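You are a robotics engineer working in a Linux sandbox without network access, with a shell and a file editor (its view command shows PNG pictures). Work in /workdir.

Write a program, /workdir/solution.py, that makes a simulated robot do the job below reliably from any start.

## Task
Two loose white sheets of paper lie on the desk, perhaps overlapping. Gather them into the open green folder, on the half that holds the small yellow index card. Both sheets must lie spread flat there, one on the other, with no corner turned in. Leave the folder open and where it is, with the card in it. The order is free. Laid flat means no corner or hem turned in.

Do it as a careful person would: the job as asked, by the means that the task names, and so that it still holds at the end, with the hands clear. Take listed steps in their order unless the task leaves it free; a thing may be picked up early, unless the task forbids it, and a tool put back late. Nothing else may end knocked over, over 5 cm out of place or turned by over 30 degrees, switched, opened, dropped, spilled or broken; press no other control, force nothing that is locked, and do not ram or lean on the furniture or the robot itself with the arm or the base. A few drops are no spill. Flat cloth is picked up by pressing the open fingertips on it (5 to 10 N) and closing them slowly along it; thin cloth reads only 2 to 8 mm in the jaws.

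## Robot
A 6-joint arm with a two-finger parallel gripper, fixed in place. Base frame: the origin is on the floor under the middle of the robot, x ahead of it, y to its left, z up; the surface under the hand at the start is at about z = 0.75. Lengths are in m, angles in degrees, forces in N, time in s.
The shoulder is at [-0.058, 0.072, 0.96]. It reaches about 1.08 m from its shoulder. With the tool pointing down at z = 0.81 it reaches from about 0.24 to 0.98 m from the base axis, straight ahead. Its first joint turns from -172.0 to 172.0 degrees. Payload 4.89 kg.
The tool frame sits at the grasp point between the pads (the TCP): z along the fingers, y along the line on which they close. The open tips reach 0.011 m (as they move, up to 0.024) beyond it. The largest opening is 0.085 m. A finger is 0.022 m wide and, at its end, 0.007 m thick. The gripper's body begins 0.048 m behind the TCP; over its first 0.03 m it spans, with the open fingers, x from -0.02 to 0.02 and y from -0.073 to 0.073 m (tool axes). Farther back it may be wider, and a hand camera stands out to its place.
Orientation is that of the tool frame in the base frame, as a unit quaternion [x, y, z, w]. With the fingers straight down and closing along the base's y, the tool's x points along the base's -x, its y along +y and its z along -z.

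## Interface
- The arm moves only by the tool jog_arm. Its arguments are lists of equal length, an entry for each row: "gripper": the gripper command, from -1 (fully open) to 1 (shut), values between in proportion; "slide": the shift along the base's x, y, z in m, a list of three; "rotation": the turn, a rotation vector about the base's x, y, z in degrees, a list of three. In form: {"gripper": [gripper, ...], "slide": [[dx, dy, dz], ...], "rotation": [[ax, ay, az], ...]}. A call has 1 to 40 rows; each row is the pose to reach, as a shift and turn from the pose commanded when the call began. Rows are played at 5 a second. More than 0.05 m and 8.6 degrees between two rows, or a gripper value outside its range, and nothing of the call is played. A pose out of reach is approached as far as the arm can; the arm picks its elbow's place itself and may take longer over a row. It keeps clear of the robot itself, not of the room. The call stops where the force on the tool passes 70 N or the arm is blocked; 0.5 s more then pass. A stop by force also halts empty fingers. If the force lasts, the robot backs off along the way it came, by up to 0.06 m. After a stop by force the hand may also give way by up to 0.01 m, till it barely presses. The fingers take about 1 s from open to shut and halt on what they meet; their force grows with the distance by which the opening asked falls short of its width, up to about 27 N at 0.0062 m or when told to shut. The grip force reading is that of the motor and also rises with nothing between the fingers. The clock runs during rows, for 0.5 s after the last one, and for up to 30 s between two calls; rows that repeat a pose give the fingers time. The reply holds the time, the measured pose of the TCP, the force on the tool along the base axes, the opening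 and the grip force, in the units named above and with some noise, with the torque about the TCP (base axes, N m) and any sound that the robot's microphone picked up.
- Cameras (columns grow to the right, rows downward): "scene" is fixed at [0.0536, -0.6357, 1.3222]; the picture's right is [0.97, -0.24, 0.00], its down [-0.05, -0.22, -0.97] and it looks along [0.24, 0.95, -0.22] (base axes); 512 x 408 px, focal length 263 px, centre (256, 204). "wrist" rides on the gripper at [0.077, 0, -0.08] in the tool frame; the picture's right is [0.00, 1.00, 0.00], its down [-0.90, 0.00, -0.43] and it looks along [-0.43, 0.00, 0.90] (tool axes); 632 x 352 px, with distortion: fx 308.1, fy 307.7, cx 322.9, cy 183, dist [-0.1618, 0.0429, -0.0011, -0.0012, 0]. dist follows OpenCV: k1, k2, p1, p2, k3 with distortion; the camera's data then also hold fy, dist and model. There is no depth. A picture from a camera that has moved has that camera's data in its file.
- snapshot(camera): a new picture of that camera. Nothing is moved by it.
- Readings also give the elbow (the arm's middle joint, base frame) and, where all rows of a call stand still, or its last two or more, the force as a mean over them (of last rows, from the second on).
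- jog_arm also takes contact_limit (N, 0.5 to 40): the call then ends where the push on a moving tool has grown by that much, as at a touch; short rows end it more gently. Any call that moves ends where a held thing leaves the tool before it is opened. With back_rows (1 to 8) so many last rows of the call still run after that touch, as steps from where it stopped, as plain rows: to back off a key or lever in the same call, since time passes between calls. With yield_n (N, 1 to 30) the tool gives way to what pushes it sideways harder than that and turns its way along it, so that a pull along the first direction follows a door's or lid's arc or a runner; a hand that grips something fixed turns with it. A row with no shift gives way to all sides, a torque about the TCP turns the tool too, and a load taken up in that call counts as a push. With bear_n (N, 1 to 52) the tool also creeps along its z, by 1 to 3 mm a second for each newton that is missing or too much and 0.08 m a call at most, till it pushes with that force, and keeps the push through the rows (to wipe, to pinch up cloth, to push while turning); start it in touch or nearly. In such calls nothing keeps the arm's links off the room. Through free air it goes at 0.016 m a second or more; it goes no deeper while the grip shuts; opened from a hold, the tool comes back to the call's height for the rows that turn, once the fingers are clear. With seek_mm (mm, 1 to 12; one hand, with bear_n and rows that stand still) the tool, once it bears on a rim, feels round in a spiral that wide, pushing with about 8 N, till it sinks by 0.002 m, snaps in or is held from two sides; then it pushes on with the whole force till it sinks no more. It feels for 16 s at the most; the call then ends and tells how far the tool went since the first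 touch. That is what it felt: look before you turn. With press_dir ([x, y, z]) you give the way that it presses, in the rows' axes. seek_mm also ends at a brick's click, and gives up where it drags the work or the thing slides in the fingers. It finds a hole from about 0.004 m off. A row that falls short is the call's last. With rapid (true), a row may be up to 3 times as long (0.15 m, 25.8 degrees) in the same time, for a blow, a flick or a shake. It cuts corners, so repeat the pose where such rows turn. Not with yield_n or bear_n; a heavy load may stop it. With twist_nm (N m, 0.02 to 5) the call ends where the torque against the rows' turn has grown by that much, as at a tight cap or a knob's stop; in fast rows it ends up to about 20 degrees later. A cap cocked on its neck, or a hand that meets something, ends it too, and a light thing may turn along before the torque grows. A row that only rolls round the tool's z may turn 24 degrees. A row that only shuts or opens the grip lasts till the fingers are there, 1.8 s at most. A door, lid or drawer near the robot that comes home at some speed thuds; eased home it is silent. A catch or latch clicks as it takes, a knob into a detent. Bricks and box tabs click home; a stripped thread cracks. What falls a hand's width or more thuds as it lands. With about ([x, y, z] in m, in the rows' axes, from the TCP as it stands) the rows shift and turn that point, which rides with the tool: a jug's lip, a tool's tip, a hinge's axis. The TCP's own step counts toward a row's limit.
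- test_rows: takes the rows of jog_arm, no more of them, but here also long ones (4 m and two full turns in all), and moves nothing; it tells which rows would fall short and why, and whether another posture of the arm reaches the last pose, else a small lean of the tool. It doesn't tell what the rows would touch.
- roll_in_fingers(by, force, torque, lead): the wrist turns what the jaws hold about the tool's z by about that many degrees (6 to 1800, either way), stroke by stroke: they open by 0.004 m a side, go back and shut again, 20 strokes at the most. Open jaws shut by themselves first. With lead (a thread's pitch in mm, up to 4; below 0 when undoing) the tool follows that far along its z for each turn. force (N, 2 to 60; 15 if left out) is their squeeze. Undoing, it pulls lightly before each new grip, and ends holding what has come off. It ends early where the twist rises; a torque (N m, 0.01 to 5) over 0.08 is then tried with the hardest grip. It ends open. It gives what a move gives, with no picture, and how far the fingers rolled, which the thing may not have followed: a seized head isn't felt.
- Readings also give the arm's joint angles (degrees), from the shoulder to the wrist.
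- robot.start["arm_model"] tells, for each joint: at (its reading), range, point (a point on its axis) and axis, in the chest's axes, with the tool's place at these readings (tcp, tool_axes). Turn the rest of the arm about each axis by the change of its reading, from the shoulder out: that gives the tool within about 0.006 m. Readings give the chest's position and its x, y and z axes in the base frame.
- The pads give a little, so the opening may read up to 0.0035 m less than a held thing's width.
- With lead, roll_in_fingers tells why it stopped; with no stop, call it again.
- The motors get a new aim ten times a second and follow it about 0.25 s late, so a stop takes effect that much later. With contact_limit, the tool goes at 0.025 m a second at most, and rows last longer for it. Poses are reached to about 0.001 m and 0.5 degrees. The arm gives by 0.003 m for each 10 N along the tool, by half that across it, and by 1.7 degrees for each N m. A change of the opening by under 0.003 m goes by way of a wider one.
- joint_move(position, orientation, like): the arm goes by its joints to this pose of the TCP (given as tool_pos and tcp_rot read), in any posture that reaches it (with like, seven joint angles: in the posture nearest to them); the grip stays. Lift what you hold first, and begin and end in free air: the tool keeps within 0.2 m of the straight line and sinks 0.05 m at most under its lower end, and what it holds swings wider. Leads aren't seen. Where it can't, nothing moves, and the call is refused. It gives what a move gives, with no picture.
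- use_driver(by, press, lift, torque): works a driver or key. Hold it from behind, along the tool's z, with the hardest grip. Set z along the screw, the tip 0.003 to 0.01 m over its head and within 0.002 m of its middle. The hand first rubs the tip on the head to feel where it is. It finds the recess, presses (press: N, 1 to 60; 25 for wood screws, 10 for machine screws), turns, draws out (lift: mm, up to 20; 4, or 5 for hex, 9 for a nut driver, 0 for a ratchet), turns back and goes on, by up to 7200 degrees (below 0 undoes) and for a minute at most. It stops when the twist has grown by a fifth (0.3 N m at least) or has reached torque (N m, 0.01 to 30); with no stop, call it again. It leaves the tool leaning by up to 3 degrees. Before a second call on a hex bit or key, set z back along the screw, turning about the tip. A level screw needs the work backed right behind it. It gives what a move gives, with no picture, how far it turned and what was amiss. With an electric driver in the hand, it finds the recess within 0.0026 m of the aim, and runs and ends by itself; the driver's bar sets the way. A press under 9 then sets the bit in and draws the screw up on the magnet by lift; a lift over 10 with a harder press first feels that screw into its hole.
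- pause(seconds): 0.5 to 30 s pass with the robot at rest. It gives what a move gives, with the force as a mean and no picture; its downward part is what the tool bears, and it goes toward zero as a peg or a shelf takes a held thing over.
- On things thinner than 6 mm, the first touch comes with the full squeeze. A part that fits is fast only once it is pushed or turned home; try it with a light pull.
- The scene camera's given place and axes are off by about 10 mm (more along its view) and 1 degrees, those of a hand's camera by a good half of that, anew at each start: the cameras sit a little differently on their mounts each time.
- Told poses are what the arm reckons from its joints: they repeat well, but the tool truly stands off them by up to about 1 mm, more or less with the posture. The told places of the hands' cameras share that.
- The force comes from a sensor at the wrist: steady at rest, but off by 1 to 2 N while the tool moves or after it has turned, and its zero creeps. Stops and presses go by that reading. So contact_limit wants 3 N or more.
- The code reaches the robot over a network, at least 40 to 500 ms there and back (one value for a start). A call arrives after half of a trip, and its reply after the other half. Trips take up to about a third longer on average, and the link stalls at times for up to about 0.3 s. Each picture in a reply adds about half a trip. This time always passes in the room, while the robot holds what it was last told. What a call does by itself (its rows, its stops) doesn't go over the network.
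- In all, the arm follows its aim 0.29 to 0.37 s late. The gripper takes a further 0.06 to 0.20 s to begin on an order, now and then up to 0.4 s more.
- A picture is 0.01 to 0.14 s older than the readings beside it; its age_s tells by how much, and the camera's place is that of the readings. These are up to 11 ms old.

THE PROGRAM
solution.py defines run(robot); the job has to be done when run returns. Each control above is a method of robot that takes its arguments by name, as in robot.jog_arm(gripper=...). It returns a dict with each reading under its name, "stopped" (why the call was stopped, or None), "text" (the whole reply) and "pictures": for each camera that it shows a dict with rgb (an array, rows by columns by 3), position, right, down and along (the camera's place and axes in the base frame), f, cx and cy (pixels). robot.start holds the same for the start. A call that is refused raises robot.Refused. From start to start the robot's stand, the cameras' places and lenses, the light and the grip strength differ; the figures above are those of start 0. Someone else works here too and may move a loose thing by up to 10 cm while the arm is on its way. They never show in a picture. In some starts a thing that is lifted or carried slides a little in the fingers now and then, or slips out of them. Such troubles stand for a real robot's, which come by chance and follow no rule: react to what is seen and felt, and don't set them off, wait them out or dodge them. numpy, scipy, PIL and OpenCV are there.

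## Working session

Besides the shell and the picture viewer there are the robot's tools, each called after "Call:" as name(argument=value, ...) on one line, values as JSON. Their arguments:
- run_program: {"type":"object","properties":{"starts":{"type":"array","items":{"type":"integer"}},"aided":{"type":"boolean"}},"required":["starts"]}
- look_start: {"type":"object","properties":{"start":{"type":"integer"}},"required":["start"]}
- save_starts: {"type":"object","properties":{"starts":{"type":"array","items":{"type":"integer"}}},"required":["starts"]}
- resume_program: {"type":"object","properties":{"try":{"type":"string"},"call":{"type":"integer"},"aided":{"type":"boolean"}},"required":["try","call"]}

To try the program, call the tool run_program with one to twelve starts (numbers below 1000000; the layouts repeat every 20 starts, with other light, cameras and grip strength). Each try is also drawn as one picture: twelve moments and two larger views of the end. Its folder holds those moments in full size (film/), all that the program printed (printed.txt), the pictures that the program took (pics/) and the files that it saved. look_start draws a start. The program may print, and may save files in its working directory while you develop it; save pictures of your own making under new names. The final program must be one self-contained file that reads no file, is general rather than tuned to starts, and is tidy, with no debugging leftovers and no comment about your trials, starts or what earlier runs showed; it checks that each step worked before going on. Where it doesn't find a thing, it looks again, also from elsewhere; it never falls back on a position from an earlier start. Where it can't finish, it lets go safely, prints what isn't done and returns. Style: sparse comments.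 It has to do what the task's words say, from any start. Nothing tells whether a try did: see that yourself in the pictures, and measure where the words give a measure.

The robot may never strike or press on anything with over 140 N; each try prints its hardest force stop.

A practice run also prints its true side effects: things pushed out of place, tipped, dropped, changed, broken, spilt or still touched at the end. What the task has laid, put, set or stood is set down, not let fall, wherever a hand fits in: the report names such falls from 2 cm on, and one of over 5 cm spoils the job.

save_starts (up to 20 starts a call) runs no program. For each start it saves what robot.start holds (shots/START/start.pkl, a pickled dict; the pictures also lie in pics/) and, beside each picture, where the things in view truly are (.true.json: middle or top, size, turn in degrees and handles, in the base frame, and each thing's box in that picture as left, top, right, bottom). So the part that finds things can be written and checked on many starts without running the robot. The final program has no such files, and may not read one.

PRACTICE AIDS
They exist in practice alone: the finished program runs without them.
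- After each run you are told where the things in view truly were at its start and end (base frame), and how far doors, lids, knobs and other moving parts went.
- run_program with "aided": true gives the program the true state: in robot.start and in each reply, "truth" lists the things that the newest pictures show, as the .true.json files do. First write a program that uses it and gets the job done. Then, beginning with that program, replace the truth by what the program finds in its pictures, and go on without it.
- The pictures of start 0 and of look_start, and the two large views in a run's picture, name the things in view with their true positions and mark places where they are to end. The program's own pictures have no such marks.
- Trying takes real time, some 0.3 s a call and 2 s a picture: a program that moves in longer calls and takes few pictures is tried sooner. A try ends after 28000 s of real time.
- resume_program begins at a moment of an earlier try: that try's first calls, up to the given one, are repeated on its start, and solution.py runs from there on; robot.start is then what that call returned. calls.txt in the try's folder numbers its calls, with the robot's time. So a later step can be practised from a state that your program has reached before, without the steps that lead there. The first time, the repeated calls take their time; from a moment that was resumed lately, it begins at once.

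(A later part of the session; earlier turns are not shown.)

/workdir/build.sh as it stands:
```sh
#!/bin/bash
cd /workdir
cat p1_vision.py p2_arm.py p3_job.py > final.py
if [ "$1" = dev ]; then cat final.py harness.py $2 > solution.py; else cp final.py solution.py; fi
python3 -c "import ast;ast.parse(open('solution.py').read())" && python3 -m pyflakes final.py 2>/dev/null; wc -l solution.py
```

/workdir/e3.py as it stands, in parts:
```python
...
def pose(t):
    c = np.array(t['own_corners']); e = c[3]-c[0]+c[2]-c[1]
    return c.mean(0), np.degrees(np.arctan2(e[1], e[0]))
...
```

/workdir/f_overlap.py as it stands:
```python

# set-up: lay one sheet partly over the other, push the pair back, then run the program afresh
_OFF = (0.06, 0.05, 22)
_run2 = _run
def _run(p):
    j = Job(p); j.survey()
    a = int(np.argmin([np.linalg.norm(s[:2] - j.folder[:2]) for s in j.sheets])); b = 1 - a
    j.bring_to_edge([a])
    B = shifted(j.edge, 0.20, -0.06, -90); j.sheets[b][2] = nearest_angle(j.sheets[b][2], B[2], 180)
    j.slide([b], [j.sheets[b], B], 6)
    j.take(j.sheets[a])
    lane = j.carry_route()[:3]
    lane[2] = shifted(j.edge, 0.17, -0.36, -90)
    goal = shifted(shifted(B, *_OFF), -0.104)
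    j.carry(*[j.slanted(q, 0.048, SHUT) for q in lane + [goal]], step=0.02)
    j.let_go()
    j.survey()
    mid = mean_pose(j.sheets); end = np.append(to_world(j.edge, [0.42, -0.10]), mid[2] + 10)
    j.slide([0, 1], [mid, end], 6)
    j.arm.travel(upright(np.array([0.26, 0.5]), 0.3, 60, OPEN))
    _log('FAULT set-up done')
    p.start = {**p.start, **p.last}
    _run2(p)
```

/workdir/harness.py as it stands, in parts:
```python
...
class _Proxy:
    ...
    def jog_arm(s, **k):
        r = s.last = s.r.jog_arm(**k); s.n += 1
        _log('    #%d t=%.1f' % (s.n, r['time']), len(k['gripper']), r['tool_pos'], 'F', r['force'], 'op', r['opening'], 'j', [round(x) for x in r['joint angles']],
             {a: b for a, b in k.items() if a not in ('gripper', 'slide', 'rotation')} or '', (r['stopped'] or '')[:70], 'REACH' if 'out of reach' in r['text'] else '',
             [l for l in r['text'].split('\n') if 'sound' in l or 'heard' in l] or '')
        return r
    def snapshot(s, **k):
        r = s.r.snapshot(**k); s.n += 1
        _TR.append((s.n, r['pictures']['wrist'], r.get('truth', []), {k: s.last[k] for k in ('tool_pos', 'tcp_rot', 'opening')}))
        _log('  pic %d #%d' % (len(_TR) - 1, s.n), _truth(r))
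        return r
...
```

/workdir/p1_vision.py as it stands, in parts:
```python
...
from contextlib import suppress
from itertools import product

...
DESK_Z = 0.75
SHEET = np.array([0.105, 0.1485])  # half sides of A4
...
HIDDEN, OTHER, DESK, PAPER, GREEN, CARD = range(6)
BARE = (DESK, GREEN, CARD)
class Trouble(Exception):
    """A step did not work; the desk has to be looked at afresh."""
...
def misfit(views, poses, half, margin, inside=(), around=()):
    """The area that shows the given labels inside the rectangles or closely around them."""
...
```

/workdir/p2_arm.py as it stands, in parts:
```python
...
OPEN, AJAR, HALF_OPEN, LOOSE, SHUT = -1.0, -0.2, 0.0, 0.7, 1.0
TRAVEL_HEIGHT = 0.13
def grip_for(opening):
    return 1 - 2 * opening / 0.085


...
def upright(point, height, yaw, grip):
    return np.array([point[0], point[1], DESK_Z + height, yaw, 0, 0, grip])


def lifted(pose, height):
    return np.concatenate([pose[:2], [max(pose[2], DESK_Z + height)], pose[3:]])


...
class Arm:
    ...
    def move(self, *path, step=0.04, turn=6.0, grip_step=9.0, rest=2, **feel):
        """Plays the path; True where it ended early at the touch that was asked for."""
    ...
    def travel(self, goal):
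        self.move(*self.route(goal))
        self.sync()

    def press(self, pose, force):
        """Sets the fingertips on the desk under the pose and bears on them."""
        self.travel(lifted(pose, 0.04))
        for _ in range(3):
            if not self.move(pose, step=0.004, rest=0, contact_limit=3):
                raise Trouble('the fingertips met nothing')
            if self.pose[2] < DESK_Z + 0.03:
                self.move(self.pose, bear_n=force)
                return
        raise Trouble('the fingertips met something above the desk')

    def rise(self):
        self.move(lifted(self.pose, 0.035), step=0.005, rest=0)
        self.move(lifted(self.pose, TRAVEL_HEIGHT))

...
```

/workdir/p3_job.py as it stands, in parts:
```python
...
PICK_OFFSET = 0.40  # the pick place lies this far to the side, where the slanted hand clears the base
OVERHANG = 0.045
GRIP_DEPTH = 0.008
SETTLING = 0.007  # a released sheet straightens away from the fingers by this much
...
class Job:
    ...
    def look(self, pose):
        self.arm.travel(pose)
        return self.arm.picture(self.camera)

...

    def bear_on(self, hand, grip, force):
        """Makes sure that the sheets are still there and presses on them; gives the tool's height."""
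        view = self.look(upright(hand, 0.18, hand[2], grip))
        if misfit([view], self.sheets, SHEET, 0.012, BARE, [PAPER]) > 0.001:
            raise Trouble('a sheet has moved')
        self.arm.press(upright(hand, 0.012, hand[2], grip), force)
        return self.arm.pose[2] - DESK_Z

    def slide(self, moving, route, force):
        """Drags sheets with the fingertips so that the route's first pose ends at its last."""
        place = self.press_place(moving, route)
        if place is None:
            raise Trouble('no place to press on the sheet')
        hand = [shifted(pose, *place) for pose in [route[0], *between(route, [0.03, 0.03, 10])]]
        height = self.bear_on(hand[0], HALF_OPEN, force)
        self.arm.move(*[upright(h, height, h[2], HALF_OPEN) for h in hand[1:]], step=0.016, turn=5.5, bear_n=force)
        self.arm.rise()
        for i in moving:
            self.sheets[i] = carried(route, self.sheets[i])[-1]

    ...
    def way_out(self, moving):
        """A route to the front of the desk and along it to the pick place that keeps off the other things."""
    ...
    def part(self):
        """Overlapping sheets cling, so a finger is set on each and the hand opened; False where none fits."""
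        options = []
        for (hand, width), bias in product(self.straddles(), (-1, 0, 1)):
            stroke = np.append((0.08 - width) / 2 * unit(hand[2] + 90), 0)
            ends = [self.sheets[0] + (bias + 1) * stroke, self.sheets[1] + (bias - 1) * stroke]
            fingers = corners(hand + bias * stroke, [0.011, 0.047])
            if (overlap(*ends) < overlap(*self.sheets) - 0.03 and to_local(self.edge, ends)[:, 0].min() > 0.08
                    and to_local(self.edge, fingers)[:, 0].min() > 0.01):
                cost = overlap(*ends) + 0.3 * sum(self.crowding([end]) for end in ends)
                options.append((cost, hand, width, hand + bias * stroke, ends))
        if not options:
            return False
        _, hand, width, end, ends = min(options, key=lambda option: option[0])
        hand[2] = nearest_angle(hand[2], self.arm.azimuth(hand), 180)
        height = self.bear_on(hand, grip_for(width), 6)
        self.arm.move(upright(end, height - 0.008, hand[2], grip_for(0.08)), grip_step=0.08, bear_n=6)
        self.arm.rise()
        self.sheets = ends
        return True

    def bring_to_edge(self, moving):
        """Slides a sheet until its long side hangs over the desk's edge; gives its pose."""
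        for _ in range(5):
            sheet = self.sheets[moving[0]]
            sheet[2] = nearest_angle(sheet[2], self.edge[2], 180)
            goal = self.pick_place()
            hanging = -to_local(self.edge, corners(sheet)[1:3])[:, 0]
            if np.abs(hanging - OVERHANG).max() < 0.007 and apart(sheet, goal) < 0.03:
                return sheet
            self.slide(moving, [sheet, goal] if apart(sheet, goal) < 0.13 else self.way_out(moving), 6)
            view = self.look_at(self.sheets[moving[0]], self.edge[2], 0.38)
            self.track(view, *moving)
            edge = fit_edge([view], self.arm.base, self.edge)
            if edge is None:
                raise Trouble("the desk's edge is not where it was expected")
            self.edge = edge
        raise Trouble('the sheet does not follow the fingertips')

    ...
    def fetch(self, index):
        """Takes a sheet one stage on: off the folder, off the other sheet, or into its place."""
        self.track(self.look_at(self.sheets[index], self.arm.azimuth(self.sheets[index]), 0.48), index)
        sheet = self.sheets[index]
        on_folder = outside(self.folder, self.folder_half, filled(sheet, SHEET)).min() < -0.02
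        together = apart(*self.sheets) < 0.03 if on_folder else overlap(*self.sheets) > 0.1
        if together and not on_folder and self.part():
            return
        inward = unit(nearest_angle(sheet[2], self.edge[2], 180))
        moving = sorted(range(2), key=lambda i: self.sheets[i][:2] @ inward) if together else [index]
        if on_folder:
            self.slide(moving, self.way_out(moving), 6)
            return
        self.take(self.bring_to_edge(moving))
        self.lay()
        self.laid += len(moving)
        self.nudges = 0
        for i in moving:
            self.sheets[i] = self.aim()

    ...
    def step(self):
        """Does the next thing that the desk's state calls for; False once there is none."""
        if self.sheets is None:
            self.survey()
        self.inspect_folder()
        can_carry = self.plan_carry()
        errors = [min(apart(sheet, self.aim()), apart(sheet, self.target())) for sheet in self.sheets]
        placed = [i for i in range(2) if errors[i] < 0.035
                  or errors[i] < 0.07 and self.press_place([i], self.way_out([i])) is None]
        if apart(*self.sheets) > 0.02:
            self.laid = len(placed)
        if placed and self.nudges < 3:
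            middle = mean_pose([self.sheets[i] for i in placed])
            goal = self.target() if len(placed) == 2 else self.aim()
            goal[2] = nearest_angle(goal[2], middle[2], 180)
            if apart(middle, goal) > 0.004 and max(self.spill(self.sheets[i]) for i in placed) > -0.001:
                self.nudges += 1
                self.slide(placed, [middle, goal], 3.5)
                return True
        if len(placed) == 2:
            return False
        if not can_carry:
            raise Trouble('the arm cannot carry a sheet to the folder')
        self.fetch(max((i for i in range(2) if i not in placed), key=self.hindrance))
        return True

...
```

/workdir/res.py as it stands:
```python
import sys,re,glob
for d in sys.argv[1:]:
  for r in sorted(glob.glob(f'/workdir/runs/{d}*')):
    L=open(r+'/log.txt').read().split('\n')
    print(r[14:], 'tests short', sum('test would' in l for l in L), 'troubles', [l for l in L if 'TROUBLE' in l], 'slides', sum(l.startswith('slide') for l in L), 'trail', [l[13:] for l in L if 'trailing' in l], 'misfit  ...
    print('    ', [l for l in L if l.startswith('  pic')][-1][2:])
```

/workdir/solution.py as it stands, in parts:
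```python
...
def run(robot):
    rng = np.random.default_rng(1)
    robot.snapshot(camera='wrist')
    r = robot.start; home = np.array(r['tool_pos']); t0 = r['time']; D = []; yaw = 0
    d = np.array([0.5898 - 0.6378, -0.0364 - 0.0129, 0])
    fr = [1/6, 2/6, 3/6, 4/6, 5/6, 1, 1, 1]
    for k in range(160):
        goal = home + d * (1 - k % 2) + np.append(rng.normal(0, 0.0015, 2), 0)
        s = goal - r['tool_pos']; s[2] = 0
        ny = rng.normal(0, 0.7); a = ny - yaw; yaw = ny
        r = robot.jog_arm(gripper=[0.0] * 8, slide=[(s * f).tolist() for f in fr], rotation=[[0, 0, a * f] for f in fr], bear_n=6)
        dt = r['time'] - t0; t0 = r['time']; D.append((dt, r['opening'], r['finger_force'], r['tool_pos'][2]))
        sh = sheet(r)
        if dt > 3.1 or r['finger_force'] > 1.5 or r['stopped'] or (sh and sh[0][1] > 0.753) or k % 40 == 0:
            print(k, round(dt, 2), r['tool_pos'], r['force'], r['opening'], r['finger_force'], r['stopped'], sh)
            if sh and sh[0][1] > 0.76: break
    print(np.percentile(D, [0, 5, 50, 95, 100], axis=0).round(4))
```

Call:
resume_program(try="020_start101", call=84, aided=true)

```text
start 101: the program ran to its end; ended at 616 s after 161 calls; force stops 0; side effects: sheet is still touched; picture: runs/026_start101/film.png
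truly, at the start (base frame, m): sheet of paper middle [0.668, 0.506, 0.751], its own corners [[0.49, 0.469, 0.75], [0.644, 0.326, 0.75], [0.846, 0.543, 0.752], [0.693, 0.686, 0.751]], 100% lying open; open folder top [0.407, 0.714, 0.751], turned -19.0 degrees; sheet of paper middle [0.814, 0.359, 0.751], its own corners [[0.636, 0.32, 0.75], [0.791, 0.178, 0.75], [0.991, 0.397, 0.751], [0.837, 0.539, 0.752]], 100% lying open; right monitor power key middle [0.86, 0.059, 0.866], slid to -0.0 (shut 0.0, open 0.002); right monitor brighter key middle [0.879, 0.076, 0.867], slid to -0.0 (shut 0.0, open 0.002); right monitor dimmer key middle [0.896, 0.091, 0.868], slid to -0.0 (shut 0.0, open 0.002); right monitor screen middle [1.038, 0.193, 1.002], turned to 1.6 degrees (shut 0.0, open 12.0)
truly, at the end (base frame, m): sheet of paper middle [0.407, 0.715, 0.752], its own corners [[0.258, 0.611, 0.751], [0.456, 0.54, 0.751], [0.556, 0.819, 0.752], [0.359, 0.89, 0.751]], 100% lying open; open folder top [0.407, 0.714, 0.751], turned -19.0 degrees; sheet of paper middle [0.638, 0.012, 0.75], its own corners [[0.668, -0.167, 0.75], [0.817, -0.02, 0.75], [0.609, 0.192, 0.75], [0.459, 0.044, 0.75]], 100% lying open; right mouse cord middle [1.014, 0.146, 0.763]; right monitor cord middle [1.052, -0.066, 0.796]
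truly, parts that move: right monitor power key slides from 0 (shut) to 2 (open) mm: -0 at the start, -0 to -0 on the way, -0 at the end; right monitor brighter key slides from 0 (shut) to 2 (open) mm: -0 at the start, -0 to -0 on the way, -0 at the end; right monitor dimmer key slides from 0 (shut) to 2 (open) mm: -0 at the start, -0 to -0 on the way, -0 at the end; right monitor screen turns from 0 (shut) to 12 (open) degrees: 1.6 at the start, 1.6 to 1.6 on the way, 1.6 at the end
0 3.1 [0.591, -0.0353, 0.7728] [1.0, 0.7, 5.0] 0.0429 0.1 None [([0.593, -0.034, 0.75], 0.751, 1.0)]
2 2.6 [0.5895, -0.0352, 0.7727] [1.1, 2.1, 7.7] 0.0432 1.6 None [([0.591, -0.034, 0.75], 0.751, 1.0)]
40 2.5 [0.5925, -0.0387, 0.7729] [0.4, 1.2, 7.8] 0.0429 1.5 None [([0.593, -0.038, 0.75], 0.751, 1.0)]
80 2.6 [0.5901, -0.0366, 0.773] [0.9, 0.7, 5.0] 0.0423 0.3 None [([0.591, -0.037, 0.75], 0.751, 1.0)]
96 2.5 [0.588, -0.0367, 0.7728] [0.8, 1.4, 6.9] 0.0429 1.6 None [([0.589, -0.037, 0.75], 0.751, 1.0)]
108 2.6 [0.5903, -0.0382, 0.773] [0.2, 1.6, 7.6] 0.0432 2.2 None [([0.591, -0.039, 0.75], 0.751, 1.0)]
120 2.5 [0.591, -0.0346, 0.7729] [1.2, 1.0, 5.7] 0.0429 0.3 None [([0.591, -0.035, 0.75], 0.751, 1.0)]
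[[2.5    0.0423 0.     0.7726]
 [2.5    0.0423 0.     0.7727]
 [2.6    0.0429 0.5    0.7729]
 [2.6    0.0429 1.4    0.7731]
 [3.1    0.0432 2.2    0.7732]]
```

```bash
cd /workdir && python3 - <<'EOF'
s=open('solution.py').read()
s=s.replace("for k in range(160):","for k, F in enumerate([3]*8 + [4]*8 + [12]*16 + [20]*16 + [30]*10):").replace("bear_n=6","bear_n=F").replace("r['finger_force'] > 1.5 or","abs(r['opening'] - 0.0428) > 0.001 or").replace("k % 40 == 0","k % 8 == 7").replace("print(k,","print(k, F,")
open('solution.py','w').write(s)
EOF
```

```text
(no output)
```

Call:
resume_program(try="020_start101", call=84, aided=true)

```text
start 101: the program ran to its end; ended at 247 s after 18 calls; force stops 0; side effects: sheet is still touched; picture: runs/027_start101/film.png
truly, at the start (base frame, m): sheet of paper middle [0.668, 0.506, 0.751], its own corners [[0.49, 0.469, 0.75], [0.644, 0.326, 0.75], [0.846, 0.543, 0.752], [0.693, 0.686, 0.751]], 100% lying open; open folder top [0.407, 0.714, 0.751], turned -19.0 degrees; sheet of paper middle [0.814, 0.359, 0.751], its own corners [[0.636, 0.32, 0.75], [0.791, 0.178, 0.75], [0.991, 0.397, 0.751], [0.837, 0.539, 0.752]], 100% lying open; right monitor power key middle [0.86, 0.059, 0.866], slid to -0.0 (shut 0.0, open 0.002); right monitor brighter key middle [0.879, 0.076, 0.867], slid to -0.0 (shut 0.0, open 0.002); right monitor dimmer key middle [0.896, 0.091, 0.868], slid to -0.0 (shut 0.0, open 0.002); right monitor screen middle [1.038, 0.193, 1.002], turned to 1.6 degrees (shut 0.0, open 12.0)
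truly, at the end (base frame, m): sheet of paper middle [0.407, 0.715, 0.752], its own corners [[0.258, 0.611, 0.751], [0.456, 0.54, 0.751], [0.556, 0.819, 0.752], [0.359, 0.89, 0.751]], 100% lying open; sheet of paper middle [0.592, -0.035, 0.752], its own corners [[0.622, -0.213, 0.747], [0.771, -0.065, 0.751], [0.563, 0.144, 0.751], [0.414, -0.004, 0.751]], 100% lying open
truly, parts that move: right monitor power key slides from 0 (shut) to 2 (open) mm: -0 at the start, -0 to -0 on the way, -0 at the end; right monitor brighter key slides from 0 (shut) to 2 (open) mm: -0 at the start, -0 to -0 on the way, -0 at the end; right monitor dimmer key slides from 0 (shut) to 2 (open) mm: -0 at the start, -0 to -0 on the way, -0 at the end; right monitor screen turns from 0 (shut) to 12 (open) degrees: 1.6 at the start, 1.6 to 1.6 on the way, 1.6 at the end
0 3 3.1 [0.5902, -0.0353, 0.7728] [0.3, 0.9, 2.7] 0.0432 0.1 None [([0.59, -0.036, 0.75], 0.751, 1.0)]
7 3 2.6 [0.6369, 0.0148, 0.7729] [-0.4, -0.3, 2.9] 0.0432 0.0 None [([0.637, 0.014, 0.75], 0.751, 1.0)]
15 4 2.6 [0.638, 0.0127, 0.773] [-1.0, -0.5, 3.7] 0.0429 0.1 None [([0.638, 0.012, 0.75], 0.751, 1.0)]
16 12 2.6 [0.592, -0.035, 0.7727] [2.1, 1.4, 10.8] 0.042 2.7 None [([0.593, -0.035, 0.753], 0.762, 0.99)]
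[[2.5    0.042  0.     0.7727]
 [2.5    0.0427 0.     0.7727]
 [2.6    0.0432 0.1    0.7729]
 [2.7    0.0432 0.86   0.773 ]
 [3.1    0.0432 2.7    0.773 ]]
```

```bash
cd /workdir && cat > solution.py <<'EOF'
import numpy as np
def sheet(r):
    return [(t['centre'], t['top_z'], t['lies_open']) for t in r.get('truth', []) if t['name'] == 'sheet of paper' and t['centre'][1] < .3]
def run(robot):
    rng = np.random.default_rng(2)
    robot.snapshot(camera='wrist')
    r = robot.start; home = np.array(r['tool_pos']); t0 = r['time']
    D = {'along': np.array([-0.048, -0.0493, 0]), 'across': np.array([-0.048, 0.0493, 0])}
    fr = [1/6, 2/6, 3/6, 4/6, 5/6, 1, 1, 1]
    for k, (way, F) in enumerate([('across', 8)]*2 + [('across', 12)]*4 + [('along', 7)]*4 + [('along', 8)]*4 + [('along', 9)]*4 + [('along', 10)]*4+ [('along', 12)]*4):
        s = home + D[way] * (1 - k % 2) - r['tool_pos']; s[2] = 0
        r = robot.jog_arm(gripper=[0.0] * 8, slide=[(s * f).tolist() for f in fr], rotation=[[0, 0, 0] for f in fr], bear_n=F)
        dt = r['time'] - t0; t0 = r['time']; sh = sheet(r)
        print(k, way, F, round(dt, 2), r['tool_pos'][2], r['force'], r['opening'], r['finger_force'], r['stopped'], sh[0][1:])
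        if sh and sh[0][1] > 0.76: break
EOF
```

```text
(no output)
```

Call:
resume_program(try="020_start101", call=84, aided=true)

```text
start 101: the program ran to its end; ended at 211 s after 4 calls; force stops 0; side effects: sheet is still touched; picture: runs/028_start101/film.png
truly, at the start (base frame, m): sheet of paper middle [0.668, 0.506, 0.751], its own corners [[0.49, 0.469, 0.75], [0.644, 0.326, 0.75], [0.846, 0.543, 0.752], [0.693, 0.686, 0.751]], 100% lying open; open folder top [0.407, 0.714, 0.751], turned -19.0 degrees; sheet of paper middle [0.814, 0.359, 0.751], its own corners [[0.636, 0.32, 0.75], [0.791, 0.178, 0.75], [0.991, 0.397, 0.751], [0.837, 0.539, 0.752]], 100% lying open; right monitor power key middle [0.86, 0.059, 0.866], slid to -0.0 (shut 0.0, open 0.002); right monitor brighter key middle [0.879, 0.076, 0.867], slid to -0.0 (shut 0.0, open 0.002); right monitor dimmer key middle [0.896, 0.091, 0.868], slid to -0.0 (shut 0.0, open 0.002); right monitor screen middle [1.038, 0.193, 1.002], turned to 1.6 degrees (shut 0.0, open 12.0)
truly, at the end (base frame, m): sheet of paper middle [0.407, 0.715, 0.752], its own corners [[0.258, 0.611, 0.751], [0.456, 0.54, 0.751], [0.556, 0.819, 0.752], [0.359, 0.89, 0.751]], 100% lying open; sheet of paper middle [0.593, 0.062, 0.754], its own corners [[0.621, -0.116, 0.752], [0.77, 0.032, 0.751], [0.565, 0.239, 0.751], [0.416, 0.092, 0.751]], 100% lying open; right mouse cord middle [1.014, 0.146, 0.763]
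truly, parts that move: right monitor power key slides from 0 (shut) to 2 (open) mm: -0 at the start, -0 to -0 on the way, -0 at the end; right monitor brighter key slides from 0 (shut) to 2 (open) mm: -0 at the start, -0 to -0 on the way, -0 at the end; right monitor dimmer key slides from 0 (shut) to 2 (open) mm: -0 at the start, -0 to -0 on the way, -0 at the end; right monitor screen turns from 0 (shut) to 12 (open) degrees: 1.6 at the start, 1.6 to 1.6 on the way, 1.6 at the end
0 across 8 3.1 0.7727 [0.8, -1.5, 9.0] 0.0435 0.4 None (0.751, 1.0)
1 across 8 2.6 0.7728 [-1.3, 1.4, 7.3] 0.0432 0.9 None (0.751, 1.0)
2 across 12 2.6 0.7729 [0.7, -0.4, 17.7] 0.0415 4.3 None (0.769, 1.0)
```

```bash
cd /workdir && python3 - <<'EOF'
import glob,re,numpy as np
out={}
for f in sorted(glob.glob('runs/0*/log.txt')):
    L=[l for l in open(f) if l.startswith('    #')]
    b=[]
    for a,c in zip(L,L[1:]):
        if 'contact_limit' in c and 'contact_limit' not in a:
            m=re.search(r'F \[(\S+), (\S+), (\S+)\]',a)
            if m: b.append(float(m[3]))
    if b: out[f[5:-8]]=b
print({k:v for k,v in list(out.items())[-26:]})
a=np.concatenate(list(out.values())); print(len(a),a.mean(),a.std(),a.min(),a.max())
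EOF
sed -n '/#82 /,/#86 /p' runs/021_start101/log.txt | cut -c1-120
```

```text
{'006_start2': [-0.4, -0.1, 0.2, 0.3], '007_start0': [3.6, 0.5, 0.0, 0.5], '007_start1': [-1.4, 0.0, 0.1, -0.7], '007_start10': [-1.5, -0.9, -0.4, 0.6], '007_start11': [2.2, 0.8, -0.6, 0.2], '007_start3': [-0.4, 0.4, -0.5, 0.3], '007_start4': [0.9, 0.4, 0.1, 0.0], '007_start6': [1.7, 0.1, -0.5, 0.2], '007_start7': [1.8, -0.7, -0.3, 0.2], '007_start8': [-0.3, 0.2, 0.1, 0.3], '007_start9': [0.9, 0.1, 0.0, -0.1], '010_start20': [-0.5, 0.4, 0.5, -0.5, 0.2, -0.4], '011_start21': [0.2, -0.3, 0.6, 0.6, -0.5, 0.5, 0.0, -0.6, 0.2], '012_start22': [-2.0, 1.2, 1.2, 0.6, -2.1, 2.2, -2.1], '013_start22': [-1.0, 0.4, 0.6, -0.6, 0.6, -0.7], '014_start22': [0.5, -0.3, 0.4, 0.7, -2.1, -0.3, 1.1, -1.2, 2.5], '015_start22': [0.8, 0.2, -0.4, 0.1, -0.6, -0.5, 1.9, -0.8], '016_start22': [1.2, -0.1, 0.4, 0.2, -0.8, -0.3, 1.9, -1.3, -0.8, 1.8], '017_start22': [-0.1, 2.1, -1.0, 1.5, -2.0, 1.6], '019_start23': [-0.1, 0.2, 0.1, 0.2], '021_start101': [0.8, 0.7, -1.2, 0.0]}
113 0.12035398230088498 0.9814346814681894 -2.1 3.6
    #82 t=198.8 8 [0.6368, 0.0129, 0.79] F [0.3, 0.5, 0.0] op 0.0432 j [-12, 29, 0, 110, 140, 90, 33]    
    #83 t=201.1 8 [0.6367, 0.0131, 0.7731] F [0.3, 0.9, 0.9] op 0.0432 j [-12, 31, 0, 111, 142, 90, 33] {'contact_limit'
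    #84 t=202.7 3 [0.6369, 0.0131, 0.773] F [-0.6, 0.9, 7.1] op 0.0432 j [-12, 31, 0, 111, 142, 90, 34] {'bear_n': 6}   
    #85 t=205.3 8 [0.5904, -0.0365, 0.7728] F [0.7, 0.6, 7.0] op 0.0432 j [-19, 27, 0, 118, 145, 90, 26] {'bear_n': 6}  
    #86 t=206.9 3 [0.5897, -0.0368, 0.7829] F [-0.1, -0.3, -0.2] op 0.0432 j [-19, 26, 0, 118, 144, 90, 27]    
```

```bash
cd /workdir && for r in 007_start0 007_start11 014_start22; do echo $r; grep '^    #' runs/$r/log.txt | grep -B2 -A6 -m1 contact_limit | sed 's/ j \[.*\]//' | cut -c1-110; done;  grep '^    #' runs/014_start22/log.txt | tail -12 | sed 's/ j \[.*\]//' | cut -c1-110
```

```text
007_start0
    #17 t=33.7 18 [0.6535, 0.432, 1.1502] F [0.6, 0.0, -3.9] op 0.0851    
    #19 t=39.4 22 [0.7051, 0.4695, 0.7899] F [-0.7, -0.9, 3.6] op 0.0432    
    #20 t=41.3 7 [0.7057, 0.4696, 0.7734] F [-0.3, 1.0, 0.5] op 0.0432 {'contact_limit': 3} stopped in row 7: 
    #21 t=42.6 3 [0.7062, 0.4699, 0.7732] F [-1.5, 0.3, 7.5] op 0.0437 {'bear_n': 6}   
    #22 t=47.3 20 [0.5348, 0.3186, 0.7729] F [0.5, 1.8, 7.6] op 0.0432 {'bear_n': 6}   
    #23 t=51.8 19 [0.5149, 0.1351, 0.7731] F [-0.4, 2.6, 5.6] op 0.0432 {'bear_n': 6}   
    #24 t=56.5 19 [0.6375, 0.013, 0.773] F [1.1, 0.6, 5.8] op 0.0437 {'bear_n': 6}   
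    #25 t=57.8 3 [0.6365, 0.0122, 0.779] F [1.7, 0.1, -9.0] op 0.0423    
    #26 t=59.5 5 [0.6367, 0.0123, 0.8743] F [2.7, 0.0, -8.8] op 0.0423    
007_start11
    #29 t=55.9 16 [0.585, 0.4306, 1.15] F [-0.7, -1.3, -2.2] op 0.0851    
    #31 t=61.6 22 [0.6351, 0.4713, 0.7897] F [0.6, 1.7, 2.2] op 0.0424    
    #32 t=63.7 7 [0.6346, 0.4707, 0.7729] F [-0.1, 0.1, 1.2] op 0.0424 {'contact_limit': 3} stopped in row 7: 
    #33 t=65.1 3 [0.6349, 0.4708, 0.7728] F [-0.6, -0.6, 6.2] op 0.0424 {'bear_n': 6}   
    #34 t=70.0 20 [0.4401, 0.3043, 0.7729] F [1.0, 1.5, 7.7] op 0.0428 {'bear_n': 6}   
    #35 t=74.8 20 [0.4559, 0.1255, 0.7728] F [-2.1, -0.2, 6.6] op 0.0428 {'bear_n': 6}   
    #36 t=79.6 20 [0.602, -0.0217, 0.7727] F [-2.8, -1.7, 5.0] op 0.0431 {'bear_n': 6}   
    #37 t=81.0 3 [0.6009, -0.0221, 0.781] F [-0.9, -2.9, -5.3] op 0.0424    
    #38 t=82.9 5 [0.6006, -0.0223, 0.8763] F [-1.2, -3.6, -4.8] op 0.0424    
014_start22
    #20 t=198.0 18 [0.5912, 0.2543, 0.9295] F [0.5, 0.3, 0.1] op 0.052    
    #22 t=200.5 8 [0.5906, 0.2541, 0.7896] F [0.1, 0.1, 0.5] op 0.052    
    #23 t=202.4 7 [0.591, 0.2542, 0.7712] F [-0.1, 0.7, 1.2] op 0.052 {'contact_limit': 3} stopped in row 7: t
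    #24 t=203.7 3 [0.5914, 0.2543, 0.771] F [-0.8, -0.1, 6.8] op 0.0524 {'bear_n': 6}   
    #25 t=207.1 11 [0.6031, 0.2588, 0.7634] F [-0.6, 0.4, 2.9] op 0.0808 {'bear_n': 6}   
    #26 t=208.8 5 [0.6025, 0.2587, 0.7835] F [0.3, -0.2, -0.5] op 0.0808    
    #27 t=210.4 5 [0.6024, 0.2587, 0.8782] F [0.9, 0.2, -0.7] op 0.0808    
    #29 t=215.6 22 [0.2311, 0.6662, 1.1285] F [0.4, 0.3, -0.8] op 0.0848    
    #32 t=219.7 16 [0.5087, 0.3539, 1.1503] F [-0.7, 0.0, -1.0] op 0.0848    
    #161 t=495.7 1 [0.2255, 0.7281, 0.7921] F [0.7, -1.6, -2.2] op 0.0132    
    #162 t=497.4 5 [0.225, 0.7281, 0.8805] F [0.7, -1.4, -1.7] op 0.0132    
    #164 t=502.4 18 [0.2285, 0.695, 1.0133] F [0.8, -0.5, 0.1] op 0.0508    
    #165 t=506.6 18 [0.2311, 0.6664, 1.1304] F [2.0, -0.1, 1.5] op 0.0852    
    #167 t=509.5 10 [0.3132, 0.6184, 0.93] F [2.1, -0.2, 2.8] op 0.0424    
    #169 t=511.9 8 [0.3123, 0.6186, 0.7899] F [1.4, -0.4, 2.5] op 0.0424    
    #170 t=513.7 7 [0.3131, 0.6189, 0.774] F [0.3, 0.2, 0.5] op 0.0424 {'contact_limit': 3} stopped in row 6: 
    #171 t=515.0 3 [0.3132, 0.6191, 0.7738] F [0.0, -0.9, 4.4] op 0.0428 {'bear_n': 3.5}   
    #172 t=516.3 3 [0.3167, 0.618, 0.7739] F [-1.2, 0.6, 3.7] op 0.0428 {'bear_n': 3.5}   
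    #173 t=517.5 3 [0.3166, 0.6182, 0.7834] F [-0.5, 0.2, 0.1] op 0.0424    
    #174 t=519.2 5 [0.3167, 0.6176, 0.8784] F [0.3, -0.2, -0.1] op 0.0424    
    #176 t=522.3 12 [0.2323, 0.6666, 1.128] F [-0.1, 0.3, -0.1] op 0.0852    
```

```bash
cd /workdir && python3 - <<'EOF'
import glob,re,numpy as np
rows=[]
for f in sorted(glob.glob('runs/0*/log.txt')):
    L=[l for l in open(f) if l.startswith('    #') and ' j [' in l]
    F=lambda l:[float(x) for x in re.search(r'F \[(\S+), (\S+), (\S+)\]',l).groups()]
    J=lambda l:np.array(eval(re.search(r' j (\[.*?\])',l)[1]))
    Z=lambda l:float(re.search(r'\[\S+, \S+, (\S+)\] F',l)[1])
    i=0
    while i<len(L):
        if 'contact_limit' in L[i]:
            k=i+1
            while k<len(L) and 'bear_n' in L[k]: k+=1
            if k+1<len(L) and k>i+2:
                d=J(L[k-1])-J(L[i])
                rows.append((f[5:-8],k-i-2,d[0]-d[6],d[6],F(L[k+1]),Z(L[i+1]),Z(L[k-1]),Z(L[k])))
            i=k
        else: i+=1
big=[r for r in rows if r[1]>1]
for r in big[:44]: print(r)
s=np.array([r[4][2] for r in rows if r[1]==1]); print('short',len(s),s.mean().round(2),s.std().round(2),s.min(),s.max())
s=np.array([r[4][2] for r in big]); print('long',len(s),s.mean().round(2),s.std().round(2),s.min(),s.max())
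EOF
```

```text
('006_start2', 3, np.int64(88), np.int64(-134), [-0.4, -3.0, 0.9], 0.7732, 0.773, 0.7826)
('006_start2', 2, np.int64(87), np.int64(-118), [-0.7, -3.7, 0.6], 0.7731, 0.773, 0.783)
('007_start0', 3, np.int64(89), np.int64(-127), [2.7, 0.0, -8.8], 0.7732, 0.773, 0.779)
('007_start0', 2, np.int64(88), np.int64(-113), [2.4, 0.0, -8.9], 0.7732, 0.773, 0.779)
('007_start1', 3, np.int64(88), np.int64(-130), [0.7, -0.4, 2.8], 0.7722, 0.7723, 0.7851)
('007_start1', 2, np.int64(88), np.int64(-116), [0.4, -1.1, 2.5], 0.7722, 0.7726, 0.7831)
('007_start10', 3, np.int64(88), np.int64(-130), [-1.1, -2.0, 3.3], 0.7728, 0.7731, 0.7849)
('007_start10', 2, np.int64(89), np.int64(-117), [-0.1, -1.0, 4.9], 0.7728, 0.7728, 0.7845)
('007_start11', 3, np.int64(87), np.int64(-133), [-1.2, -3.6, -4.8], 0.7728, 0.7727, 0.781)
('007_start11', 2, np.int64(88), np.int64(-119), [-1.4, -2.5, -5.3], 0.7728, 0.7727, 0.7805)
('007_start3', 3, np.int64(89), np.int64(-127), [1.6, 0.0, 0.8], 0.7733, 0.7731, 0.7836)
('007_start3', 2, np.int64(88), np.int64(-113), [1.6, -0.3, 1.2], 0.7736, 0.7731, 0.7828)
('007_start4', 3, np.int64(88), np.int64(-130), [1.9, 7.4, -1.9], 0.773, 0.773, 0.7827)
('007_start4', 2, np.int64(88), np.int64(-116), [2.5, 7.2, -2.1], 0.7727, 0.773, 0.7821)
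('007_start6', 3, np.int64(89), np.int64(-127), [2.2, 0.1, -3.5], 0.773, 0.7727, 0.7813)
('007_start6', 2, np.int64(88), np.int64(-113), [1.8, 0.5, -3.3], 0.7727, 0.7727, 0.7818)
('007_start7', 3, np.int64(88), np.int64(-130), [-0.2, 0.7, -2.8], 0.7723, 0.7725, 0.7816)
('007_start7', 2, np.int64(88), np.int64(-116), [0.6, 1.6, -1.7], 0.7723, 0.7723, 0.7821)
('007_start8', 3, np.int64(88), np.int64(-134), [-0.4, -1.2, 0.2], 0.7729, 0.7729, 0.7836)
('007_start8', 2, np.int64(88), np.int64(-119), [-0.3, -0.8, -0.5], 0.7729, 0.773, 0.7823)
('007_start9', 3, np.int64(89), np.int64(-127), [1.0, -2.6, -1.7], 0.7741, 0.7736, 0.7818)
('007_start9', 2, np.int64(88), np.int64(-113), [1.0, -2.3, -2.3], 0.7741, 0.7737, 0.7816)
('010_start20', 3, np.int64(88), np.int64(-126), [-1.7, -1.2, 0.4], 0.7731, 0.7728, 0.7832)
('010_start20', 2, np.int64(88), np.int64(-113), [-1.5, -0.9, 0.2], 0.7732, 0.773, 0.7826)
('010_start20', 3, np.int64(52), np.int64(-115), [-1.1, -0.6, 0.1], 0.7746, 0.7768, 0.7777)
('011_start21', 3, np.int64(88), np.int64(-130), [-0.9, -0.8, -0.2], 0.7731, 0.7731, 0.7827)
('011_start21', 3, np.int64(65), np.int64(-119), [-1.7, -0.2, 0.2], 0.7733, 0.7729, 0.7826)
('011_start21', 2, np.int64(87), np.int64(-115), [-1.3, -1.2, 0.7], 0.7732, 0.7731, 0.7823)
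('011_start21', 3, np.int64(65), np.int64(-116), [-0.9, -1.1, -0.1], 0.7733, 0.7732, 0.7823)
('012_start22', 3, np.int64(88), np.int64(-134), [0.7, -0.2, 2.0], 0.7724, 0.7725, 0.784)
('012_start22', 2, np.int64(-1), np.int64(7), [-0.4, -0.3, 0.0], 0.7726, 0.7727, 0.7823)
('012_start22', 3, np.int64(80), np.int64(-134), [1.4, 0.7, 0.8], 0.7726, 0.7727, 0.7843)
('014_start22', 2, np.int64(79), np.int64(-122), [0.8, 0.3, 1.6], 0.7727, 0.7728, 0.7827)
('014_start22', 2, np.int64(65), np.int64(-104), [1.0, 0.4, 0.2], 0.7723, 0.7727, 0.7822)
('015_start22', 2, np.int64(-11), np.int64(-13), [0.4, 0.5, -1.4], 0.7725, 0.7725, 0.7831)
('017_start22', 3, np.int64(50), np.int64(-111), [1.1, 0.6, 0.2], 0.7726, 0.7726, 0.782)
('019_start23', 3, np.int64(89), np.int64(-127), [3.0, -2.7, 0.6], 0.773, 0.7731, 0.7821)
('019_start23', 2, np.int64(88), np.int64(-113), [2.6, -2.3, 0.1], 0.7728, 0.7728, 0.783)
('021_start101', 3, np.int64(88), np.int64(-130), [0.7, -6.6, -2.2], 0.7728, 0.7728, 0.782)
('021_start101', 2, np.int64(88), np.int64(-116), [1.2, -6.4, -2.0], 0.7729, 0.7728, 0.7818)
short 73 -0.48 0.43 -1.9 0.4
long 40 -0.73 2.78 -8.9 4.9
```

```bash
cd /workdir && python3 - <<'EOF'
def edit(f,*pairs):
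    s=open(f).read()
    for a,b in pairs:
        assert s.count(a)==1,(s.count(a),a)
        s=s.replace(a,b)
    open(f,'w').write(s)
edit('p2_arm.py',('''    def press(self, pose, force):
        """Sets the fingertips on the desk under the pose and bears on them."""
        self.travel(lifted(pose, 0.04))
        for _ in range(3):
            if not self.move(pose, step=0.004, rest=0, contact_limit=3):
                raise Trouble('the fingertips met nothing')
            if self.pose[2] < DESK_Z + 0.03:
                self.move(self.pose, bear_n=force)
                return
        raise Trouble('the fingertips met something above the desk')
''','''    def press(self, point, yaw, grip, force):
        """Lowers the fingertips from just above the desk and bears on them; gives the tool's height."""
        for _ in range(3):
            if not self.move(upright(point, 0.012, yaw, grip), step=0.004, rest=0, contact_limit=3):
                raise Trouble('the fingertips met nothing')
            if self.pose[2] < DESK_Z + 0.03:
                self.move(self.pose, bear_n=force)
                return self.pose[2] - DESK_Z
        raise Trouble('the fingertips met something above the desk')
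'''))
edit('p3_job.py',('''    def bear_on(self, hand, grip, force):
        """Makes sure that the sheets are still there and presses on them; gives the tool's height."""
        view = self.look(upright(hand, 0.18, hand[2], grip))
        if misfit([view], self.sheets, SHEET, 0.012, BARE, [PAPER]) > 0.001:
            raise Trouble('a sheet has moved')
        self.arm.press(upright(hand, 0.012, hand[2], grip), force)
        return self.arm.pose[2] - DESK_Z

    def slide(self, moving, route, force):
''','''    def hover(self, hand, grip):
        """Makes sure that the sheets are still there and comes down to just above them."""
        view = self.look(upright(hand, 0.18, hand[2], grip))
        if misfit([view], self.sheets, SHEET, 0.012, BARE, [PAPER]) > 0.001:
            raise Trouble('a sheet has moved')
        self.arm.travel(upright(hand, 0.04, hand[2], grip))

    def slide(self, moving, route):
'''),
('''        height = self.bear_on(hand[0], HALF_OPEN, force)
        self.arm.move(*[upright(h, height, h[2], HALF_OPEN) for h in hand[1:]], step=0.016, turn=5.5, bear_n=force)
        self.arm.rise()
''','''        start = hand[0]
        self.hover(start, HALF_OPEN)
        # the force reading drifts as the tool turns, so the fingertips are set down afresh for each part of a turn
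        for _, leg in groupby(hand[1:], key=lambda pose: abs(pose[2] - hand[0][2]) // 23):
            height = self.arm.press(start, start[2], HALF_OPEN, SLIDING_FORCE)
            leg = list(leg)
            self.arm.move(*[upright(pose, height, pose[2], HALF_OPEN) for pose in leg],
                          step=0.016, turn=5.5, bear_n=SLIDING_FORCE)
            self.arm.move(lifted(self.arm.pose, 0.035), step=0.005)
            start = leg[-1]
        self.arm.move(lifted(self.arm.pose, TRAVEL_HEIGHT))
'''),
('''        height = self.bear_on(hand, grip_for(width), 6)
        self.arm.move(upright(end, height - 0.008, hand[2], grip_for(0.08)), grip_step=0.08, bear_n=6)
''','''        self.hover(hand, grip_for(width))
        height = self.arm.press(hand, hand[2], grip_for(width), PARTING_FORCE)
        self.arm.move(upright(end, height - 0.008, hand[2], grip_for(0.08)), grip_step=0.08, bear_n=PARTING_FORCE)
'''),
("else self.way_out(moving), 6)","else self.way_out(moving))"),
("self.slide(moving, self.way_out(moving), 6)","self.slide(moving, self.way_out(moving))"),
("self.slide(placed, [middle, goal], 3.5)","self.slide(placed, [middle, goal])"),
("OVERHANG = 0.045\n","SLIDING_FORCE = 3.5  # paper that is dragged under a hard push buckles between the fingers\nPARTING_FORCE = 5.5\nOVERHANG = 0.045\n"))
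edit('p1_vision.py',("from itertools import product","from itertools import groupby, product"))
edit('f_overlap.py',("B], 6)","B])"),("end], 6)","end])"))
edit('harness.py',("'op', r['opening'], 'j'","'op', r['opening'], 'ff', r['finger_force'], 'j'"))
EOF
./build.sh dev
cat > res2.py <<'EOF'
import glob,re,sys,numpy as np
for d in sys.argv[1:]:
  for f in sorted(glob.glob(f'/workdir/runs/{d}*/log.txt')):
    L=[l for l in open(f) if l.startswith('    #') and ' j [' in l]
    F=lambda l:float(re.search(r'F \[(\S+), (\S+), (\S+)\]',l)[3])
    print(f[14:-8],'bias after legs',[F(b) for a,b in zip(L,L[1:]) if 'bear_n' in a and 'bear_n' not in b],'max bear',max(F(l) for l in L if 'bear_n' in l))
    T=open(f).read().split('\n'); errs=[]
    for i,l in enumerate(T):
        if l.startswith('slide'):
            goal=np.array(eval(l[6:])[1][-1]); n=0
            for m in T[i+1:]:
                if m.startswith('  pic'):
                    n+=1
                    if n==2:
                        S=[np.array(list(map(float,x))) for x in re.findall(r'S\((\S+) (\S+) (\S+)\)',m)]
                        if S:
                            e=min(S,key=lambda s:np.linalg.norm(s[:2]-goal[:2]))-goal; errs.append((round(1000*np.linalg.norm(e[:2])),round(float((e[2]+90)%180-90),1)))
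                        break
    print('    slide errors',errs)
EOF
```

```text
1075 solution.py
```

Call:
run_program(starts=[0,10], aided=true)

```text
start 0: the program ran to its end; ended at 284 s after 134 calls; force stops 0; side effects: none; picture: runs/029_start0/film.png
truly, at the start (base frame, m): sheet of paper middle [0.704, 0.47, 0.751], its own corners [[0.526, 0.433, 0.75], [0.679, 0.29, 0.75], [0.882, 0.507, 0.752], [0.728, 0.65, 0.751]], 100% lying open; open folder top [0.443, 0.678, 0.751], turned -19.0 degrees; sheet of paper middle [0.849, 0.323, 0.751], its own corners [[0.672, 0.285, 0.75], [0.826, 0.143, 0.75], [1.027, 0.362, 0.751], [0.872, 0.504, 0.752]], 100% lying open; folder cover middle [0.212, 0.758, 0.751], turned to 180.0 degrees (shut 0.0, open 180.0); green folder middle [0.438, 0.68, 0.753], turned -19.0 degrees; index card middle [0.443, 0.678, 0.752], turned -45.0 degrees
truly, at the end (base frame, m): sheet of paper middle [0.443, 0.678, 0.752], its own corners [[0.295, 0.573, 0.751], [0.493, 0.504, 0.751], [0.591, 0.784, 0.752], [0.392, 0.853, 0.751]], 100% lying open; open folder top [0.443, 0.678, 0.751], turned -19.0 degrees; sheet of paper middle [0.443, 0.678, 0.753], its own corners [[0.295, 0.572, 0.752], [0.494, 0.504, 0.752], [0.59, 0.784, 0.752], [0.392, 0.853, 0.752]], 100% lying open; green folder middle [0.438, 0.68, 0.753], turned -19.0 degrees; folder cover middle [0.212, 0.758, 0.751], turned to 180.0 degrees (shut 0.0, open 180.0); left monitor screen middle [0.588, 0.947, 1.003], turned to 0.0 degrees (shut 0.0, open 12.0)
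truly, parts that move: folder cover turns from 0 (shut) to 180 (open) degrees: 180 at the start, 180 to 180 on the way, 180 at the end; left monitor screen turns from 0 (shut) to 12 (open) degrees: 0 at the start, 0 to 0 on the way, 0 at the end; left monitor dimmer key slides from 0 (shut) to 2 (open) mm: -0 at the start, -0 to -0 on the way, -0 at the end; left monitor brighter key slides from 0 (shut) to 2 (open) mm: -0 at the start, -0 to -0 on the way, -0 at the end; left monitor power key slides from 0 (shut) to 2 (open) mm: -0 at the start, -0 to -0 on the way, -0 at the end; menu key slides from 0 (shut) to 3 (open) mm: -0 at the start, -0 to -0 on the way, -0 at the end; right ctrl key slides from 0 (shut) to 3 (open) mm: -0 at the start, -0 to -0 on the way, -0 at the end; sym key slides from 0 (shut) to 3 (open) mm: -0 at the start, -0 to -0 on the way, -0 at the end
Both sheets lie in the folder.

start 10: the program ran to its end; ended at 317 s after 134 calls; force stops 0; side effects: none; picture: runs/029_start10/film.png
truly, at the start (base frame, m): sheet of paper middle [0.668, 0.506, 0.751], its own corners [[0.49, 0.469, 0.75], [0.644, 0.325, 0.75], [0.846, 0.543, 0.752], [0.693, 0.686, 0.751]], 100% lying open; open folder top [0.407, 0.714, 0.751], turned -19.0 degrees; sheet of paper middle [0.814, 0.359, 0.751], its own corners [[0.636, 0.32, 0.75], [0.791, 0.178, 0.75], [0.992, 0.397, 0.751], [0.837, 0.539, 0.752]], 100% lying open; index card middle [0.407, 0.714, 0.752], turned -45.0 degrees; green folder middle [0.403, 0.715, 0.753], turned -19.0 degrees
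truly, at the end (base frame, m): sheet of paper middle [0.406, 0.715, 0.752], its own corners [[0.258, 0.61, 0.751], [0.455, 0.54, 0.751], [0.555, 0.819, 0.752], [0.357, 0.89, 0.751]], 100% lying open; open folder top [0.407, 0.714, 0.751], turned -19.0 degrees; sheet of paper middle [0.408, 0.715, 0.753], its own corners [[0.26, 0.61, 0.752], [0.458, 0.54, 0.752], [0.557, 0.82, 0.753], [0.359, 0.89, 0.752]], 100% lying open; folder cover middle [0.177, 0.793, 0.751], turned to 180.0 degrees (shut 0.0, open 180.0); green folder middle [0.403, 0.715, 0.753], turned -19.0 degrees; left monitor screen middle [0.552, 0.983, 1.003], turned to 0.0 degrees (shut 0.0, open 12.0)
truly, parts that move: folder cover turns from 0 (shut) to 180 (open) degrees: 180 at the start, 180 to 180 on the way, 180 at the end; left monitor screen turns from 0 (shut) to 12 (open) degrees: 0 at the start, 0 to 0 on the way, 0 at the end; left monitor dimmer key slides from 0 (shut) to 2 (open) mm: -0 at the start, -0 to -0 on the way, -0 at the end; left monitor brighter key slides from 0 (shut) to 2 (open) mm: -0 at the start, -0 to -0 on the way, -0 at the end; left monitor power key slides from 0 (shut) to 2 (open) mm: -0 at the start, -0 to -0 on the way, -0 at the end; menu key slides from 0 (shut) to 3 (open) mm: -0 at the start, -0 to -0 on the way, -0 at the end; right ctrl key slides from 0 (shut) to 3 (open) mm: -0 at the start, -0 to -0 on the way, -0 at the end; sym key slides from 0 (shut) to 3 (open) mm: -0 at the start, -0 to -0 on the way, -0 at the end
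Both sheets lie in the folder.
```

```bash
cd /workdir && python3 res.py 029; python3 res2.py 029 021
```

```text
029_start0 tests short 0 troubles [] slides 4 trail ['[ 1.600e-03 -1.000e-04 -4.162e-01]', '[0.0012 0.0011 0.6612]'] misfit max 8e-05 j6max 156
     pic 19 #133  S(0.4427 0.6785 -19.2) top 0.754 op 1.00 S(0.4427 0.6783 -19.0) top 0.755 op 1.00 fold [0.443, 0.678] -19.0 card [0.443, 0.678] -45.0
029_start10 tests short 0 troubles [] slides 4 trail ['[-1.900e-03 -2.000e-04 -7.985e-01]', '[-0.0009  0.      0.1473]'] misfit max 8e-05 j6max 160
     pic 19 #133  S(0.4063 0.7147 -19.6) top 0.754 op 1.00 S(0.4085 0.7150 -19.5) top 0.755 op 1.00 fold [0.407, 0.714] -19.0 card [0.407, 0.714] -45.0
029_start0 bias after legs [-1.8, -3.3, -1.3, -2.5, -0.8, -2.2, -2.3, -3.3, -1.7, -1.3] max bear 5.4
    slide errors [(3, 0.2), (2, -0.3), (2, -0.6), (1, 0.4)]
029_start10 bias after legs [1.2, 0.9, 1.6, 1.1, -0.6, 1.2, 0.7, 0.6, 1.0, -0.1] max bear 4.9
    slide errors [(1, -0.2), (1, 0.5), (2, -0.2), (1, -0.1)]
021_start101 bias after legs [-2.1, -2.0, -1.4, -0.2] max bear 7.2
    slide errors [(1, -0.0), (1, -0.2), (1, -0.6), (1, 0.2)]
```

Call:
resume_program(try="012_start22", call=74, aided=true)

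```text
start 22: the program ran to its end; ended at 559 s after 206 calls; force stops 0; side effects: none; picture: runs/030_start22/film.png
truly, at the start (base frame, m): sheet of paper middle [0.633, 0.47, 0.751], its own corners [[0.455, 0.433, 0.75], [0.608, 0.29, 0.75], [0.811, 0.508, 0.752], [0.657, 0.651, 0.751]], 100% lying open; open folder top [0.372, 0.679, 0.751], turned -19.0 degrees; sheet of paper middle [0.778, 0.323, 0.751], its own corners [[0.601, 0.285, 0.75], [0.756, 0.143, 0.75], [0.956, 0.362, 0.751], [0.801, 0.504, 0.752]], 100% lying open; right monitor power key middle [0.824, 0.024, 0.866], slid to -0.0 (shut 0.0, open 0.002); right monitor brighter key middle [0.844, 0.041, 0.867], slid to -0.0 (shut 0.0, open 0.002); right monitor dimmer key middle [0.86, 0.055, 0.868], slid to -0.0 (shut 0.0, open 0.002)
truly, at the end (base frame, m): sheet of paper middle [0.372, 0.679, 0.753], its own corners [[0.223, 0.574, 0.752], [0.42, 0.504, 0.752], [0.52, 0.783, 0.752], [0.323, 0.854, 0.752]], 100% lying open; open folder top [0.372, 0.679, 0.751], turned -19.0 degrees; sheet of paper middle [0.372, 0.677, 0.752], its own corners [[0.222, 0.574, 0.751], [0.419, 0.502, 0.751], [0.521, 0.78, 0.752], [0.324, 0.853, 0.751]], 100% lying open; folder cover middle [0.141, 0.758, 0.751], turned to 180.0 degrees (shut 0.0, open 180.0); green folder middle [0.367, 0.68, 0.753], turned -19.0 degrees; left monitor screen middle [0.517, 0.948, 1.003], turned to 0.0 degrees (shut 0.0, open 12.0)
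truly, parts that move: right monitor power key slides from 0 (shut) to 2 (open) mm: -0 at the start, -0 to -0 on the way, -0 at the end; right monitor brighter key slides from 0 (shut) to 2 (open) mm: -0 at the start, -0 to -0 on the way, -0 at the end; right monitor dimmer key slides from 0 (shut) to 2 (open) mm: -0 at the start, -0 to -0 on the way, -0 at the end; folder cover turns from 0 (shut) to 180 (open) degrees: 180 at the start, 180 to 180 on the way, 180 at the end; left monitor screen turns from 0 (shut) to 12 (open) degrees: 0 at the start, 0 to 0 on the way, 0 at the end; menu key slides from 0 (shut) to 3 (open) mm: -0 at the start, -0 to -0 on the way, -0 at the end; right ctrl key slides from 0 (shut) to 3 (open) mm: -0 at the start, -0 to -0 on the way, -0 at the end; left key slides from 0 (shut) to 3 (open) mm: -0 at the start, -0 to -0 on the way, -0 at the end
Both sheets lie in the folder.
```

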